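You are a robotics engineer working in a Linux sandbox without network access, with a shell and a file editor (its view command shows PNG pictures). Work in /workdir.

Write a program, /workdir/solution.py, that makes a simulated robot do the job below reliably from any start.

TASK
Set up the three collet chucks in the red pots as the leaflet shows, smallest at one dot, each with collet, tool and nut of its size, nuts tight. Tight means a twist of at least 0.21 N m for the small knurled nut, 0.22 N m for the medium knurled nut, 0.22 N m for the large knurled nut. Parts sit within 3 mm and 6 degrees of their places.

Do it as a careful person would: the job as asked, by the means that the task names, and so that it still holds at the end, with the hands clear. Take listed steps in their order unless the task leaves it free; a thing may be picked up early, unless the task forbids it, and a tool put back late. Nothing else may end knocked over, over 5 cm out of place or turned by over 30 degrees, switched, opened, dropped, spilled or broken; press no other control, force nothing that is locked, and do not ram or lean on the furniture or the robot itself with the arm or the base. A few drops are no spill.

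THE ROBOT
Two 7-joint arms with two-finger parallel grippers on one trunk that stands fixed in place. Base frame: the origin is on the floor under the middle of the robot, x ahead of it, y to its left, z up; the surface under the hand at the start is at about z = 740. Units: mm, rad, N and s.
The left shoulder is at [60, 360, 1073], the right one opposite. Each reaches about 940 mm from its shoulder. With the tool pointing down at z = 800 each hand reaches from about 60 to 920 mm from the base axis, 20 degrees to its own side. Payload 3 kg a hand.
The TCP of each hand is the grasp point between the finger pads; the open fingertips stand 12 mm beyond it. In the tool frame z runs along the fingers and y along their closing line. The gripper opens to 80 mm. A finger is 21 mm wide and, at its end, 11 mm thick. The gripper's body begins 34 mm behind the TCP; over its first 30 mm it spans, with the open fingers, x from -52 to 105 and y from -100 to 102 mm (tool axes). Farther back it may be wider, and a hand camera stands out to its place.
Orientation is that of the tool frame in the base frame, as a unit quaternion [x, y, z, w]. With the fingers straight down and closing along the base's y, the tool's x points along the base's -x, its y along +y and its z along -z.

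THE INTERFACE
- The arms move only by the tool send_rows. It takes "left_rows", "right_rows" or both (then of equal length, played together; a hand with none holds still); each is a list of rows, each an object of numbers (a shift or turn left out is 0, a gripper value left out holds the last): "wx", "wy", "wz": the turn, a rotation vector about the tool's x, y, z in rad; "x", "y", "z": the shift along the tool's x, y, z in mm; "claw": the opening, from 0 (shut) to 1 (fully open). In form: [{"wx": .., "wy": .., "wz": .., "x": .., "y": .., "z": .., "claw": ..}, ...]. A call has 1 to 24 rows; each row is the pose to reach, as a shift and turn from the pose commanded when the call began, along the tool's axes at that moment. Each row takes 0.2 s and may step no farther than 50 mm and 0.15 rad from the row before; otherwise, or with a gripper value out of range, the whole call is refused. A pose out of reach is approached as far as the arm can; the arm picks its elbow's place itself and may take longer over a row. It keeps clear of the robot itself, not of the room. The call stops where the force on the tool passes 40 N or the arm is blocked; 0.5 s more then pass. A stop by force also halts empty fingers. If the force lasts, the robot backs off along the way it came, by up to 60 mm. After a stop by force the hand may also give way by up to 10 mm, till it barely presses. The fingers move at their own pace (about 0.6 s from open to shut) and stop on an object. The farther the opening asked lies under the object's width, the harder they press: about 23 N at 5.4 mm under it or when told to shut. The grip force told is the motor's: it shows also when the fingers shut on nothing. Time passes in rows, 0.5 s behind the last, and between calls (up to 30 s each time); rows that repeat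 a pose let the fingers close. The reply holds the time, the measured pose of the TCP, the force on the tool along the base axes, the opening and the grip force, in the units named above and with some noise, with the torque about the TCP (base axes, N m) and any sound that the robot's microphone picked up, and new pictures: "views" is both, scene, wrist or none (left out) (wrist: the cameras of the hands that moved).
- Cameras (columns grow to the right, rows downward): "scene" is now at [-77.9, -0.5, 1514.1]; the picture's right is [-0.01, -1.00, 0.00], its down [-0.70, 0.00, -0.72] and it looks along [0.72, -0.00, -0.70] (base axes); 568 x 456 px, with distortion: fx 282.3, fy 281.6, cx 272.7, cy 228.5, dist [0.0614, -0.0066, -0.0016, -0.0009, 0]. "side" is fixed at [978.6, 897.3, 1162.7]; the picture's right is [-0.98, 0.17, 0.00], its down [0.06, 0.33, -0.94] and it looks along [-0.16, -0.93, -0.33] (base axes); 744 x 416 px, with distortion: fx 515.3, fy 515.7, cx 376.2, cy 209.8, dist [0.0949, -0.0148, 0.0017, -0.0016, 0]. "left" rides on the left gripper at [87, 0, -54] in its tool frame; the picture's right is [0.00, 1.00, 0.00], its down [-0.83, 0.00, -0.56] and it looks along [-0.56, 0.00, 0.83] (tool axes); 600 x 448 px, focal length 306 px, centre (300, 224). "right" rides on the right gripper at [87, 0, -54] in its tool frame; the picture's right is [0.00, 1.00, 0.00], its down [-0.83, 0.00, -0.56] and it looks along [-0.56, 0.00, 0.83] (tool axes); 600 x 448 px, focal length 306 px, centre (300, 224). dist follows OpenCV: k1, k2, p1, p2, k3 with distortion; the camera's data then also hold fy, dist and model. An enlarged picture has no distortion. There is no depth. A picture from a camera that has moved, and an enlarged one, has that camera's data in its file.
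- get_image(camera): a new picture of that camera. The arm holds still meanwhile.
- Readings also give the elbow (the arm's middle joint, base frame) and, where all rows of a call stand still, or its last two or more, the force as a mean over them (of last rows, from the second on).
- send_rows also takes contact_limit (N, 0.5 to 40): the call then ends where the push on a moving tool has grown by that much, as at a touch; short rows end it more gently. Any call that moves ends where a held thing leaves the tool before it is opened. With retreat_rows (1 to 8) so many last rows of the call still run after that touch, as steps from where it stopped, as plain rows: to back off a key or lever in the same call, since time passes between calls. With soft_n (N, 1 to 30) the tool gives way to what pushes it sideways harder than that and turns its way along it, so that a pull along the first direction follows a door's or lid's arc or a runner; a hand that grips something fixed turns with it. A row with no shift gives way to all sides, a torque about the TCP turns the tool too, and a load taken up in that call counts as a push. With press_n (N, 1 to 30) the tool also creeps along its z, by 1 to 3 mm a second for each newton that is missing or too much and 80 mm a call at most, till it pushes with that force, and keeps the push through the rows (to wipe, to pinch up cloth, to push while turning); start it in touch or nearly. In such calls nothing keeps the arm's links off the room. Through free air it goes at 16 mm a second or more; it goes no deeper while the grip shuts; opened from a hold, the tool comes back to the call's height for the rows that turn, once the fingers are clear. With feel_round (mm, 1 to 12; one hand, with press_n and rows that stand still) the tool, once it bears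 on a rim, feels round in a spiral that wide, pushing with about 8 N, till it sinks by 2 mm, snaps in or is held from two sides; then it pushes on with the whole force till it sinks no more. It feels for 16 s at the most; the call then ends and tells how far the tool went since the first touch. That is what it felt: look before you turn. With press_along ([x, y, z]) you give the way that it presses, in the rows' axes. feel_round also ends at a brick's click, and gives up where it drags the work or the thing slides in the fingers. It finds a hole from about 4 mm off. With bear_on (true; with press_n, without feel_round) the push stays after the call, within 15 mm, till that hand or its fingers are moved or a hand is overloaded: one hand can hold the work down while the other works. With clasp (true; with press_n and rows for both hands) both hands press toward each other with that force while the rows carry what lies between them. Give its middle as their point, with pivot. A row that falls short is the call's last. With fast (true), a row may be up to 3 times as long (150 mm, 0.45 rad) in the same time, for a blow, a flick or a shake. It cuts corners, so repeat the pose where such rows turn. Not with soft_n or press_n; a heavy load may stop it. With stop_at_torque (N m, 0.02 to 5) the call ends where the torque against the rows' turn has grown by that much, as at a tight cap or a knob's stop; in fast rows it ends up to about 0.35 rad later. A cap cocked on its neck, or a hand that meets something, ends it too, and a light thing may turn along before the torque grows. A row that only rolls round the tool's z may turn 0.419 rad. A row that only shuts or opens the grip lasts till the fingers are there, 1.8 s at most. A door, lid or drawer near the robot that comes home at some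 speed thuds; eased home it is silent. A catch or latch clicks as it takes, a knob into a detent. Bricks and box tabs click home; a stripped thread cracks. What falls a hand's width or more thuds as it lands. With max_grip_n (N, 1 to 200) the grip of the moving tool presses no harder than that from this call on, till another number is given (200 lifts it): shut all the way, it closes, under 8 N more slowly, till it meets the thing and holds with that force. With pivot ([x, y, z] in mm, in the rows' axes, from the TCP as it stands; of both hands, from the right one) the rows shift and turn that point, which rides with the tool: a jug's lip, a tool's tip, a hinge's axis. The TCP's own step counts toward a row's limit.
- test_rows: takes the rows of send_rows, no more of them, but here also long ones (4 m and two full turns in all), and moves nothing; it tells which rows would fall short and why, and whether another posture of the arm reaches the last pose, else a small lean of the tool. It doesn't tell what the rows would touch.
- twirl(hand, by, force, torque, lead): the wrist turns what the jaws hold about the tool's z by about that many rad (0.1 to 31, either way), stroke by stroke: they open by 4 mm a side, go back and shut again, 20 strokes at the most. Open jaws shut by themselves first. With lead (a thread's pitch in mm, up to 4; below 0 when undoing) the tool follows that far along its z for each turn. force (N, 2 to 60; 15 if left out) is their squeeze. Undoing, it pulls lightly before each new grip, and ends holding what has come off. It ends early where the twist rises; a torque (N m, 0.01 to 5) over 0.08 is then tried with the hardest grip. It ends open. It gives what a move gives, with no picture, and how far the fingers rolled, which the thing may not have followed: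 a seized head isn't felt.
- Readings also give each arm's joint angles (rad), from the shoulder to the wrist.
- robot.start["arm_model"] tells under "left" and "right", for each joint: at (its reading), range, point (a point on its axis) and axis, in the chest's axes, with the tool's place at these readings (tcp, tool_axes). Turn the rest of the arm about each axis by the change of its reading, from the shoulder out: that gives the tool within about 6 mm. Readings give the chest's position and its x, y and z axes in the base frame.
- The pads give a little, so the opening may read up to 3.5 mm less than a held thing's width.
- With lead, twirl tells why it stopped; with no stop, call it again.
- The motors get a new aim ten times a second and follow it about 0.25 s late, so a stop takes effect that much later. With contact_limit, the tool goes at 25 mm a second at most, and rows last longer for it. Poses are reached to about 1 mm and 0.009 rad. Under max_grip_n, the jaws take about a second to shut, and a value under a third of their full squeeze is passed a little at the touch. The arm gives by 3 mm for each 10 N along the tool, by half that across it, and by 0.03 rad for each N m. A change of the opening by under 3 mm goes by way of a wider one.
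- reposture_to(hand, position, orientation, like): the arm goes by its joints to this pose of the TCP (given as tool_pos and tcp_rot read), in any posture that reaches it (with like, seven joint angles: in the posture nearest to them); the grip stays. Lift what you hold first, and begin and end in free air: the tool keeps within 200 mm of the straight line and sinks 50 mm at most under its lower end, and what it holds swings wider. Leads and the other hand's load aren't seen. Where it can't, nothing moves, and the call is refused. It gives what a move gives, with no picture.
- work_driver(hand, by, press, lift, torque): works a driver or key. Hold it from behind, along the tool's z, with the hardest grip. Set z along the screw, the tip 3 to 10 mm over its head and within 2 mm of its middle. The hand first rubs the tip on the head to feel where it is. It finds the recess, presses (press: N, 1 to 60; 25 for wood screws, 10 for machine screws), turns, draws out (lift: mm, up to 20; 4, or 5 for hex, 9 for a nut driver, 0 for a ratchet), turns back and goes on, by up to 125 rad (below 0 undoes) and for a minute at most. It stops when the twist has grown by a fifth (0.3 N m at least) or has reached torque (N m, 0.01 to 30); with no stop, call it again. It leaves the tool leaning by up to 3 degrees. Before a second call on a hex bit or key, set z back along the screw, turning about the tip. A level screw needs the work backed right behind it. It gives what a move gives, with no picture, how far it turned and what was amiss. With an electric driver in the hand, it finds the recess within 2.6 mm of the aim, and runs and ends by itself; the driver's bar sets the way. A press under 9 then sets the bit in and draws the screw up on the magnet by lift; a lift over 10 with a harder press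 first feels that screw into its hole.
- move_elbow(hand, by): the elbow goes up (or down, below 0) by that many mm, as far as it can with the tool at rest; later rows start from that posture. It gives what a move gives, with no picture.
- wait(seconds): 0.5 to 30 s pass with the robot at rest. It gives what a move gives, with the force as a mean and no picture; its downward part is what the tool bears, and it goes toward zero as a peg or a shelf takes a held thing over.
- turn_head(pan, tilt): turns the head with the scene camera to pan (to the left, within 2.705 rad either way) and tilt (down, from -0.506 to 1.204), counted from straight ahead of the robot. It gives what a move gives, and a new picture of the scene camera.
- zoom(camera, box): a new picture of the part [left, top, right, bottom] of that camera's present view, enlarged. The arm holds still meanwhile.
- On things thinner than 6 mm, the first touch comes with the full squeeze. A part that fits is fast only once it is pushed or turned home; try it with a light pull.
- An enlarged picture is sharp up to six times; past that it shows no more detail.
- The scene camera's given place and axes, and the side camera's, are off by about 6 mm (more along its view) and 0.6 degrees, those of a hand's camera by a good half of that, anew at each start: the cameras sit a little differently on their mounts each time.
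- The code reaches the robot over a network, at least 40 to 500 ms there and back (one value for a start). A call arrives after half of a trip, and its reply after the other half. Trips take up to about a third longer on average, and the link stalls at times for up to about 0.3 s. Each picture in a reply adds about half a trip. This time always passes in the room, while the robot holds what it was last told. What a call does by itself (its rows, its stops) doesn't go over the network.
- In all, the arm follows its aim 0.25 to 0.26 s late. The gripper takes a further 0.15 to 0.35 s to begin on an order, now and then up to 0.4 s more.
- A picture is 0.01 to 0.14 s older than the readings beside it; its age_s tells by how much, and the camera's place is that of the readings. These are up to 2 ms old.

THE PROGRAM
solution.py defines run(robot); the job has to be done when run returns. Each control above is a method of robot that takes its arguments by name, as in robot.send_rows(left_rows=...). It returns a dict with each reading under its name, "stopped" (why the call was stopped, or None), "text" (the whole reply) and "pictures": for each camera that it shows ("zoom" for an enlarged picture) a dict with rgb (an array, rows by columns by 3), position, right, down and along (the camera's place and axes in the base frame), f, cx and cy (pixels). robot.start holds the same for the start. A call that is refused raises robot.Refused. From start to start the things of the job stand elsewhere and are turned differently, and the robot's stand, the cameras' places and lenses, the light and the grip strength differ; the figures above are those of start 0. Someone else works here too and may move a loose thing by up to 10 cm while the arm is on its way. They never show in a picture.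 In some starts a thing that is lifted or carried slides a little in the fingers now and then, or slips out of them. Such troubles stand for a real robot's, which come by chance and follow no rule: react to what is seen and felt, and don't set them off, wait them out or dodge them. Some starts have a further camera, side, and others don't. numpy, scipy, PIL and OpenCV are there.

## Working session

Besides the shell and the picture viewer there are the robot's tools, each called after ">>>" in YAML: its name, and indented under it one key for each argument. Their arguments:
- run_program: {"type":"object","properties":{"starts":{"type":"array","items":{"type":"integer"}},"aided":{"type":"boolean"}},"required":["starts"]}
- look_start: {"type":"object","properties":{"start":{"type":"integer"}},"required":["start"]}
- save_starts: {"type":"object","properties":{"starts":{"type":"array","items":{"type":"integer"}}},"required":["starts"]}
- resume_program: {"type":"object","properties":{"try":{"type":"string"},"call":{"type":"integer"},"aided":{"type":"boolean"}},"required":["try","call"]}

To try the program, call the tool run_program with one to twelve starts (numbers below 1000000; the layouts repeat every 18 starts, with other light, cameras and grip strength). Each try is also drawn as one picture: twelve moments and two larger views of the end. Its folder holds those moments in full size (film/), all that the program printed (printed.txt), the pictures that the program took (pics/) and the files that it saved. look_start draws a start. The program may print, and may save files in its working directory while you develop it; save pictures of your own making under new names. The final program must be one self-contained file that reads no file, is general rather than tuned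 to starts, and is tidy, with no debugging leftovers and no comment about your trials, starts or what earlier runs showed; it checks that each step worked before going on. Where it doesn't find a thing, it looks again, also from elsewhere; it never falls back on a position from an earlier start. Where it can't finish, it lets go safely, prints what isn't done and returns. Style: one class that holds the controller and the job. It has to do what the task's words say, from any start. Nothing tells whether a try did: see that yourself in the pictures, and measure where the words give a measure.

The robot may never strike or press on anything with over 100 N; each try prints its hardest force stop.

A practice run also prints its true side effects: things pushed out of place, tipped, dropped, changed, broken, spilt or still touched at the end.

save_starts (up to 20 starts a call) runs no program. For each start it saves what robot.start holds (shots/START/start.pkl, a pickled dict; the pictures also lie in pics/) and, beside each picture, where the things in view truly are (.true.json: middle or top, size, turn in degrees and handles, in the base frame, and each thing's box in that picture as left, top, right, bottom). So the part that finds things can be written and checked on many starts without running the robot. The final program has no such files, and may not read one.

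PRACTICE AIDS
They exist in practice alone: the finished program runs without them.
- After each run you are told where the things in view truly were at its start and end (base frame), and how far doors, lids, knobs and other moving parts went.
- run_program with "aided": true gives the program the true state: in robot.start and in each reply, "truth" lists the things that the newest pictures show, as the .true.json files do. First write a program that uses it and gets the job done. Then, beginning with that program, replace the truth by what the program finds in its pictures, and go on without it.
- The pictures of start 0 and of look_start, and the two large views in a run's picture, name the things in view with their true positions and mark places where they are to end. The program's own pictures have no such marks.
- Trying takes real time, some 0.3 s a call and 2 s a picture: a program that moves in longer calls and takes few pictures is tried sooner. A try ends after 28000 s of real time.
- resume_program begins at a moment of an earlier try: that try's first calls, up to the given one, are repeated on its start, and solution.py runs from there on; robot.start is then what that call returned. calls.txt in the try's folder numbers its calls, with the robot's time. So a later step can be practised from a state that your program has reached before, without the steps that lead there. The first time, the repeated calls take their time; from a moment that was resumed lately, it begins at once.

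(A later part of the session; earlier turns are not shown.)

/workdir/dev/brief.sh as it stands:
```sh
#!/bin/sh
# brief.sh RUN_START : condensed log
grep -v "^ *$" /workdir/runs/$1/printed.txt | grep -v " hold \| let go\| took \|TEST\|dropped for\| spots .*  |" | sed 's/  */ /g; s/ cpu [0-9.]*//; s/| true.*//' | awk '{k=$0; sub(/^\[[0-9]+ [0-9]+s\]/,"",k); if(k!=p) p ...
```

```bash
cd /workdir; for s in 43 61; do echo == $s; sh dev/brief.sh 038_start$s 150 | sed -n '/= .* tool/,$p' | grep -v "insp tool\|spots tool\|NOPLAN" | cut -c1-140 | awk 'NR>3' | head -60; done
```

```text
== 43
[435 584s] PLAN small tool right (0, 0, None) [ 710.06 -336.16 796.25 -0.79 -0. 0. ] [620.36 89.32 889.25 -0.79 -0. 0. ] 24 24 cost 0.2
[445 600s] DROP at [649.8 -41. 932.7 -0.79 0. 0. ]
[537 732s] = small tool [676. -51. 745.] t90 m0.68 E[-0.1 0.3 0.7] tt90
[538 732s] ESCAPE small tool right [694.09 -52.96 753.79 -0.12 0.1 0. ] [-19.36 2.36 -0. ] [486.83 62.14 753.79 -0.12 0.1 0. ] 72 cost 4.7
the fingers missed the small tool; trying again
[560 783s] = small tool [668. -41. 743.] t89 m0.63 E[ 1.1 -0.4 -1. ] tt90
[561 783s] ESCAPE small tool right [680.76 -41.31 754.65 3.15 -0.2 0. ] [-15. -0.12 0. ] [486.84 59.95 756.16 4.2 -0.2 0. ] 72 cost 6.4
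the fingers missed the small tool; trying again
[583 825s] = small tool [667. -28. 743.] t89 m0.67 E[ 0.8 -0.2 -1. ] tt90
[584 825s] ESCAPE small tool right [679.96 -28.05 755.67 3.15 -0.35 0. ] [-16. -0.13 0. ] [486.58 59.49 757.18 4.2 -0.35 0. ] 72 cost 13.5
[595 850s] send_rows stopped in row 1 (right hand): the force on the tool passed its limit at 40 N (the readings are from [676.0, -28.5, 757
[691 988s] = small tool [666. -25. 745.] t90 m0.71 E[ 0.3 -0.1 0.7] tt90
[692 988s] ESCAPE small tool right [685.46 -24.97 755.67 3.15 -0.35 0. ] [-22. -0.11 0. ] [486.57 59.49 755.67 4.19 -0.35 0. ] 72 cost 11.8
the small tool may have been moved; trying again
[709 1022s] = small tool [667. -25. 744.] t88 m0.65 E[ 0.7 -0.2 -0.4] tt90
[710 1022s] ESCAPE small tool right [679.83 -25. 755.67 3.15 -0.35 0. ] [-16. -0.2 0. ] [486.59 59.48 756.91 4.2 -0.35 0. ] 72 cost 11.9
the fingers missed the small tool; trying again
[732 1064s] = small tool [666. -23. 744.] t90 m0.75 E[ 0.3 -0.1 0.5] tt90
[733 1064s] ESCAPE small tool right [685.4 -23.05 755.67 3.14 -0.35 0. ] [-22. -0.04 0. ] [486.56 59.5 755.67 4.19 -0.35 0. ] 72 cost 17.1
the fingers missed the small tool; trying again
[756 1109s] = small tool [666. 1. 744.] t90 m0.68 E[ 0.2 -1.4 0.2] tt90
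no way was found to grip the small tool; trying again
[767 1127s] = small tool [668. 2. 740.] t89 m0.50 E[ 1.6 0.1 -4. ] tt90
no way was found to grip the small tool; trying again
[778 1148s] = small tool [666. 2. 744.] t90 m0.48 E[ 0.1 -0.2 -0.1] tt90
[779 1148s] PLAN medium tool right (0, 0, None) [ 710.06 -224.34 800.25 2.62 -0. 0. ] [619.67 0.16 889.25 2.62 -0. 0. ] 26 26 cost 0.1
[812 1191s] = medium tool [619. 0. 869.] t0 m0.48 E[0.2 0. 0. ] tt0
[813 1191s] PLAN large tool right (0, 0, None) [ 710.08 -280.53 802.25 0. -0. 0. ] [619.9 -90.54 889.25 0. -0. 0. ] 28 28 cost 0.1
[843 1232s] = large tool [620. -91. 868.] t0 m0.54 E[-0.3 -0.6 0. ] tt0
no way was found to grip the small tool; trying again
[854 1251s] = small tool [666. 0. 744.] t90 m0.68 E[ 0.4 -1.7 0.4] tt90
no way was found to grip the small tool; trying again
[869 1278s] = small tool [667. 2. 742.] t90 m0.53 E[ 0.8 -0.2 -1.9] tt90
[871 1289s] SHORT right [ 350. -520. 1080. 0.6 0. 0. ] [ 1. -1. 4.4 0. 0. 0. ] [-0.065, -0.754, -0.389, 2.669, -0.283, 1.206, -0.855]
no way was found to grip the small tool; trying again
[883 1303s] = small tool [667. 2. 742.] t90 m0.51 E[ 0.8 -0.1 -1.5] tt90
[884 1303s] ESCAPE small tool left [679.95 1.86 755.67 -3.14 -0.35 0. ] [-16. 0.01 0. ] [486.56 -45.5 757.3 -4.19 -0.35 0. ] 72 cost 10.7
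the small tool may have been moved; trying again
[902 1336s] = small tool [667. 2. 743.] t90 m0.68 E[ 0.7 0.1 -1.4] tt90
[903 1336s] ESCAPE small tool left [679.78 2.15 755.67 -3.14 -0.35 0. ] [-16. -0.03 0. ] [486.55 -45.5 756.99 -4.19 -0.35 0. ] 72 cost 13.3
the fingers missed the small tool; trying again
[925 1380s] = small tool [667. 20. 742.] t89 m0.65 E[ 0.9 -0.2 -1.7] tt90
[926 1380s] ESCAPE small tool left [679.99 19.84 755.67 -3.14 -0.35 0. ] [-16. -0.06 0. ] [486.55 -45.51 757.69 -4.18 -0.35 0. ] 72 cost 15.
the fingers missed the small tool; trying again
[950 1426s] = small tool [667. 16. 742.] t89 m0.73 E[ 0.3 -0.9 -1.6] tt90
[951 1426s] ESCAPE small tool left [680.39 16.17 755.67 -3.14 -0.35 0. ] [-16. -0.04 0. ] [486.55 -45.5 757.41 -4.19 -0.35 0. ] 72 cost 18.1
the fingers missed the small tool; trying again
[962 1457s] FAILED small tool [666.0, 0.0, 744.0] 90
Not done: small nut, medium nut, large nut
END 449 MB 967 1468.3 +++++++++---
== 61
[433 549s] PLAN small tool right (0, 0, None) [ 709.87 -336.08 796.25 2.36 -0. 0. ] [619.77 89.76 889.25 2.36 -0. 0. ] 24 24 cost 0.2
[443 563s] DROP at [654.9 -78.2 932.8 2.36 0. 0. ]
[534 684s] = small tool [ 704. -130. 745.] t90 m0.66 E[-1.8 -1.6 0.9] tt90
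[535 684s] PLAN small tool right (0, 70, None) [ 717.04 -119.87 755.66 3.79 -0.35 0. ] [617.12 91.29 887.11 2.62 1.22 -0. ] 24 24 cost 8.9
the small tool may have been moved; trying again
[553 714s] = small tool [ 706. -128. 743.] t90 m0.69 E[-0.2 -0.3 -0.5] tt90
[554 714s] PLAN small tool right (0, 70, None) [ 718.64 -118.55 755.65 3.79 -0.35 0. ] [617.12 91.29 887.11 2.62 1.22 -0. ] 24 24 cost 11.9
[565 739s] DROP at [638.3 37. 932.7 2.93 0.79 -0. ]
[660 870s] = small tool [811. 68. 743.] t90 m0.67 E[-0.5 -0.4 -0.6] tt90
[661 870s] ESCAPE small tool left [783.97 67.16 753.31 0.02 -0.05 0. ] [-0. -0. -0.] [465.24 -61.7 753.82 0.54 -0.05 0. ] 14 cost 4.0
[688 915s] = small tool [487. -50. 743.] t90 m0.68 E[ 0.1 0. -0.8] tt90
[689 915s] ESCAPE small tool left [487.51 -50.68 755.02 -1.03 0.25 0. ] [-1.93 3.22 -0. ] [486.48 -45.47 755.78 -1.03 0.25 0. ] 72 cost 1.2
[716 974s] = small tool [488. -50. 743.] t90 m0.64 E[-0.6 0.2 -0.7] tt90
[717 974s] PLAN small tool left (1, 90, None) [488.38 -49.78 752.85 0.54 -0. 0. ] [488. -48. 752.8 -0.52 -0. 0. ] 24 24 cost 13.5
[734 1008s] send_rows stopped in row 1 (left hand): the force on the tool passed its limit at 40 N (the readings are from [487.4, -46.9, 751
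[746 1022s] = small tool [488. -46. 745.] t88 m0.67 E[-0.3 0.3 0.9] tt90
[749 1032s] PLAN small tool right (0, -45, None) [472.86 -37.01 756.74 2.61 0.75 0. ] [620.92 87.77 888.3 2.09 -0.79 0. ] 24 24 cost 5.6
[782 1076s] = small tool [619. 90. 871.] t0 m0.39 E[-0.1 -0.1 0. ] tt0
[783 1076s] PLAN medium tool right (0, 0, None) [ 709.3 -223.86 800.25 -0.79 -0. 0. ] [619.08 -0.15 889.25 -0.79 -0. 0. ] 26 26 cost 0.1
[793 1093s] DROP at [621.1 0.2 939.6 -0.78 -0. -0. ]
[1366 1824s] PLAN large tool right (0, 0, None) [ 709.68 -279.94 802.25 0.52 -0. 0. ] [620.49 -89.47 889.25 0.52 -0. 0. ] 28 28 cost 0.6
[1383 1846s] DROP at [619.9 -90. 934.4 0.52 0.01 0.01]
[1407 1876s] = large tool [620. -89. 868.] t0 m0.37 E[-0. 0.2 0. ] tt0
[1407 1876s] FAILED medium tool [623.0, -5.0, 895.0] 11
Not done: small nut, medium nut, large nut
END 429 MB 1410 1883.8 +++++++++---
```

```bash
cd /workdir && ls && wc -l src/*.py && cat build.sh && cat dev/brief.sh && cat dev/odd.sh && cat src/z_debug.py
```

```text
__pycache__
build.sh
dev
pics
runs
shots
sol.py
solution.py
src
start0
tmp
   206 src/a_head.py
    30 src/b_init.py
   359 src/c_see.py
   398 src/d_parts.py
   224 src/e_move.py
   231 src/f_plan.py
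   331 src/g_job.py
   117 src/z_debug.py
  1896 total
#!/bin/sh
cd /workdir; cat src/[a-y]_*.py > sol.py
if [ "$1" = dbg ]; then cat sol.py src/z_debug.py > solution.py; fi
if [ "$1" = final ]; then cp sol.py solution.py; fi
#!/bin/sh
# brief.sh RUN_START : condensed log
grep -v "^ *$" /workdir/runs/$1/printed.txt | grep -v " hold \| let go\| took \|TEST\|dropped for\| spots .*  |" | sed 's/  */ /g; s/ cpu [0-9.]*//; s/| true.*//' | awk '{k=$0; sub(/^\[[0-9]+ [0-9]+s\]/,"",k); if(k!=p) print; p=k}' | cut -c1-${2:-170}
#!/bin/sh
# odd.sh RUN : everything out of the ordinary
for f in /workdir/runs/$1_start*/printed.txt; do echo "== ${f#/workdir/runs/}" $(grep TIGHT\  $f | sed 's/.*phi//' | tr '\n' ' ') $(grep " took" $f | head -1 | awk '{print $(NF-1)}')N; grep "again\|SHORT\|stopped in\|NOPLAN\|ESCAPE\|REPLAN\|Giving\|Not done\|Error\|TIME\|FAILED\|NUDGE" $f | sed 's/  */ /g; s/; the commanded pose.*//' | cut -c1-${2:-150}; done


# ======================================================================= DEBUG (dev only)
import pickle, time, traceback
NAMES={'chuck':['small collet chuck','medium collet chuck','large collet chuck'],'collet':[s+' gold collet' for s in SIZES],'tool':['black twist drill','silver edge finder','grey spot drill'],'nut':[s+' knurled nut' for s in SIZES]}
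np.set_printoptions(linewidth=200,suppress=True,precision=2)
LIMIT=4200; TIGHTEN=(0,1,2); DROP={'tool':2}; FAILCAL=0; LAST='tool'
class Dbg(Fitter):
    n=0; truth={}; t=0; k=0; calls=None; dropped=()
    def log(s,*a): print(f'[{s.n} {s.t:.0f}s]',*a,flush=True)
    def call(s,name,**a):
        if s.t>LIMIT: raise RuntimeError('time limit')
        s.calls=s.calls or open('log.txt','w',1)
        if s.armed is not None and name=='send_rows' and 'contact_limit' not in a:
            h=[k for k in a if k.endswith('_rows')][0]
            if s.armed<len(a[h]):
                for row in a[h][s.armed:]: row['claw']=min(s.state[h[:-5]+'_finger_gap']/80+.12,1)
                a[h]=a[h][:s.armed+3]; s.armed=None; s.call(name,**a); s.log('DROP at',s.stance(h[:-5])); s.grip(h[:-5],0); raise Trouble('dropped for practice')
            s.armed-=len(a[h])
        r=super().call(name,**a); s.n+=1; s.t=r.get('time_s',s.t)
        if r.get('truth'): s.truth={**s.truth,**{t['name']:t for t in r['truth']}}
        h=a.get('hand') or ([k for k in a if k.endswith('_rows')] or ['     '])[0][:-5]
        if name=='test_rows':
            if 'fall short' in r['text']: s.log('TEST',r['text'][:100])
        elif h:
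            print(s.n,f'{s.t:.0f}',name,h,len(a.get(h+'_rows',())),a.get('contact_limit',''),s.stance(h),r[h+'_contact_force'],r[h+'_finger_gap'],r[h+'_grip_force'],r[h+'_joint angles'],r[h+'_elbow'],r['stopped'] or '',*[l for l in r['text'].split('\n') if 'sound' in l or 'heard' in l],file=s.calls)
            if 'stop_at_torque' in a: s.log('  stroke',a['stop_at_torque'],bool(r['stopped']),r[h+'_moment'][2],s.truth and [s.truth[n]['yaw'] for n in NAMES['nut']])
            elif name=='twirl' or 'feel_round' in a or r['stopped'] and 'as much as was asked' not in r['stopped'] and 'amount asked' not in r['stopped']:
                s.log('  ',name,str(r['stopped'])[:100],r[h+'_tool_pos'],r[h+'_contact_force'],r[h+'_finger_gap'],r['text'].split('rolled')[-1][:24].replace('\n',' ')*(name=='twirl'))
        return r
    def follow(s,hand,*corners,**o):
        r=super().follow(hand,*corners,**o); e=s.stance(hand)-corners[-1]
        if not r and (abs(e[:3]).max()>4 or abs(e[3:]).max()>.04): s.log('SHORT',hand,corners[-1],e,s.state[hand+'_joint angles'])
        return r
    def err(s,part,pose):
        t=s.truth.get(NAMES[part.kind][part.size]); c=pose.foot+pose.axis*part.shape.length/2
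        o=f'{c.round()} t{np.degrees(np.arccos(np.clip(pose.axis[2],-1,1))):.0f} m{getattr(pose,"match",0):.2f}'
        if t: o+=f' E{(c-t["centre"]).round(1)} tt{t["tilt"]}'
        if getattr(pose,'slots',None) is not None: o+=f' sl {np.degrees(pose.slots):.0f}'+(f'/{(t["yaw"]+90)%180:.0f}' if t else '')
        return o
    def dump(s,tag,**d):
        s.k+=1
        d.update(mount=s.mount,pots=s.pots,holes=s.holes,row=s.row,truth=s.truth,heights=s.heights.astype(np.float16),poses={k:p.pose for k,p in s.parts.items()},
                 firsts={k:p.first for k,p in s.parts.items()},done={k:p.done for k,p in s.parts.items()},state={k:v for k,v in s.state.items() if k.startswith(tuple(HANDS))},spotlist=[dict(vars(p),shape=None) for p in s.spots])
        import gzip; pickle.dump(d,gzip.open(f'd{s.n:04d}_{tag}.pkl.gz','wb',1))
    def view(s,hand,picture,gap=80.,shrink=1.):
        v=super().view(hand,picture,gap,shrink); v.picture,v.gap=picture,gap; return v
    def pics(s,shots): return [(v[0].hand,{k:x for k,x in v[0].picture.items()},v[0].gap) for v in shots]
    def refine_mounts(s,views):
        if len(views)==12: return super().refine_mounts(views)
        s.dump('calib',views=s.pics([[v] for v in views]),weight=s.mount_weight,ground=s.ground,bench=s.bench,leaflet=s.leaflet)
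        super().refine_mounts(views)
    def find_spots(s,v):
        super().find_spots(v)
        if SURVEY_HEIGHTS.index(s.survey_height)<FAILCAL: raise Trouble('practice failure')
    def read_dots(s,v):
        super().read_dots(v); s.log('dots',s.pots.ravel())
    def shoot(s,*a):
        s.shot=super().shoot(*a); return s.shot
    def mark_changes(s,v):
        s.dump('survey',views=s.pics([[x] for x in v])); super().mark_changes(v)
    def try_spots(s,kind,spots):
        s.log('spots',kind,' '.join(f'({p.place[0]:.0f},{p.place[1]:.0f}){getattr(p.pose,"merit",0):.0f}' for p in spots),'| true',[s.truth[n]['centre'] for n in NAMES[kind] if n in s.truth]); super().try_spots(kind,spots)
    def inspect(s,spot,parts,lengthwise=None):
        t=time.process_time(); shots,poses=super().inspect(spot,parts,lengthwise)
        s.dump('insp',spot=spot,keys=[(p.kind,p.size) for p in parts],shots=s.pics(shots),fits=poses,lengthwise=lengthwise)
        if len(parts)>1 or not poses[0]: s.log('insp',parts[0].kind,spot.round(),' '.join(f'{p.size}:{q.match:.2f}/{q.merit:.0f}' for p,q in zip(parts,poses) if q),f'cpu {time.process_time()-t:.1f}')
        return shots,poses
    def accept(s,part,pose,shots):
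        super().accept(part,pose,shots); s.log(' =',part.name,s.err(part,pose))
    def plan(s,part,takes=None,**o):
        t=time.process_time(); m=super().plan(part,takes,**o)
        if not m: return s.log('NOPLAN',part.name)
        s.log('REPLAN' if takes else 'TIGHTPLAN' if o else 'PLAN',part.name,m.hand,m.key[1:],m.take,m.put,round(m.open),round(m.release),f'cost {m.cost:.1f} cpu {time.process_time()-t:.1f}'); return m
    def pinch(s,move):
        try: gap=super().pinch(move)
        except Trouble:
            s.dump('last',key=(move.part.kind,move.part.size),shots=s.pics([s.shot])); raise
        s.log(' took',s.state[move.hand+'_finger_gap'],s.state[move.hand+'_grip_force'],'N'); return gap
    def fit_hold(s,shot,part,pose,pads,closing,swings):
        seen=super().fit_hold(shot,part,pose,pads,closing,swings)
        s.dump('hold',key=(part.kind,part.size),shots=s.pics([shot]),fits=[pose,seen],tool=s.tool(shot[0].hand),pads=pads,swings=swings)
        s.log(' hold',s.err(part,pose),'| seen',s.err(part,seen)); return seen
    def let_go(s,m):
        s.log(' let go',s.stance(m.hand)); super().let_go(m)
    def wring(s,*a):
        n=s.n; r=super().wring(*a); s.log('  wring',r,(s.n-n)//4,'strokes'); return r
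    def tighten(s,part):
        def ang(): return s.truth[NAMES['nut'][part.size]]['yaw']-s.truth[NAMES['chuck'][part.size]]['yaw'] if s.truth else 0
        if part.size in TIGHTEN:
            if not hasattr(part,'y0'): part.y0=ang()
            super().tighten(part); s.log('TIGHT',part.name,'phi',wrap(part.y0-ang(),360))
        else: part.done=True
    armed=None
    def carry(s,move):
        if move.part.kind in DROP and s.dropped.count(move.part.name)<DROP[move.part.kind] and s.at_pot(move.part,move.target):
            s.dropped+=(move.part.name,); s.armed=np.random.randint(6,20)
        try: return super().carry(move)
        finally: s.armed=None
    def plan_escape(s,part):
        t=time.process_time(); m=super().plan_escape(part); s.log('ESCAPE' if m.open else 'NUDGE',part.name,m.hand,m.take,m.sidle,getattr(m,'put',''),round(m.open),f'cost {m.cost:.1f}',f'cpu {time.process_time()-t:.1f}'); return m
    def set_up(s,kind):
        if KINDS.index(kind)>KINDS.index(LAST): return
        for p in s.parts.values():
            if p.kind==kind and getattr(s,'bad',{}).get(p.size):
                p.done=True; p.pose=Record(foot=np.array(s.truth[NAMES[kind][p.size]]['centre'])-UP*p.shape.length/2,axis=UP)
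        try: super().set_up(kind)
        except Trouble:
            if not DROP: raise
            s.bad=getattr(s,'bad',{})
            for p in s.parts.values():
                if p.kind==kind and not p.done: s.log('FAILED',p.name,s.truth[NAMES[kind][p.size]]['centre'],s.truth[NAMES[kind][p.size]]['tilt']); s.bad[p.size]=p.done=True
def run(robot):
    d=Dbg(robot)
    try: d.run()
    except Exception as e: print(traceback.format_exc() if 'time limit' not in str(e) else 'TIME')
    print(' '*2100); import resource; print('END',resource.getrusage(0).ru_maxrss>>10,'MB',d.n,d.t,''.join('+' if p.done else '-' for p in d.parts.values()))
```

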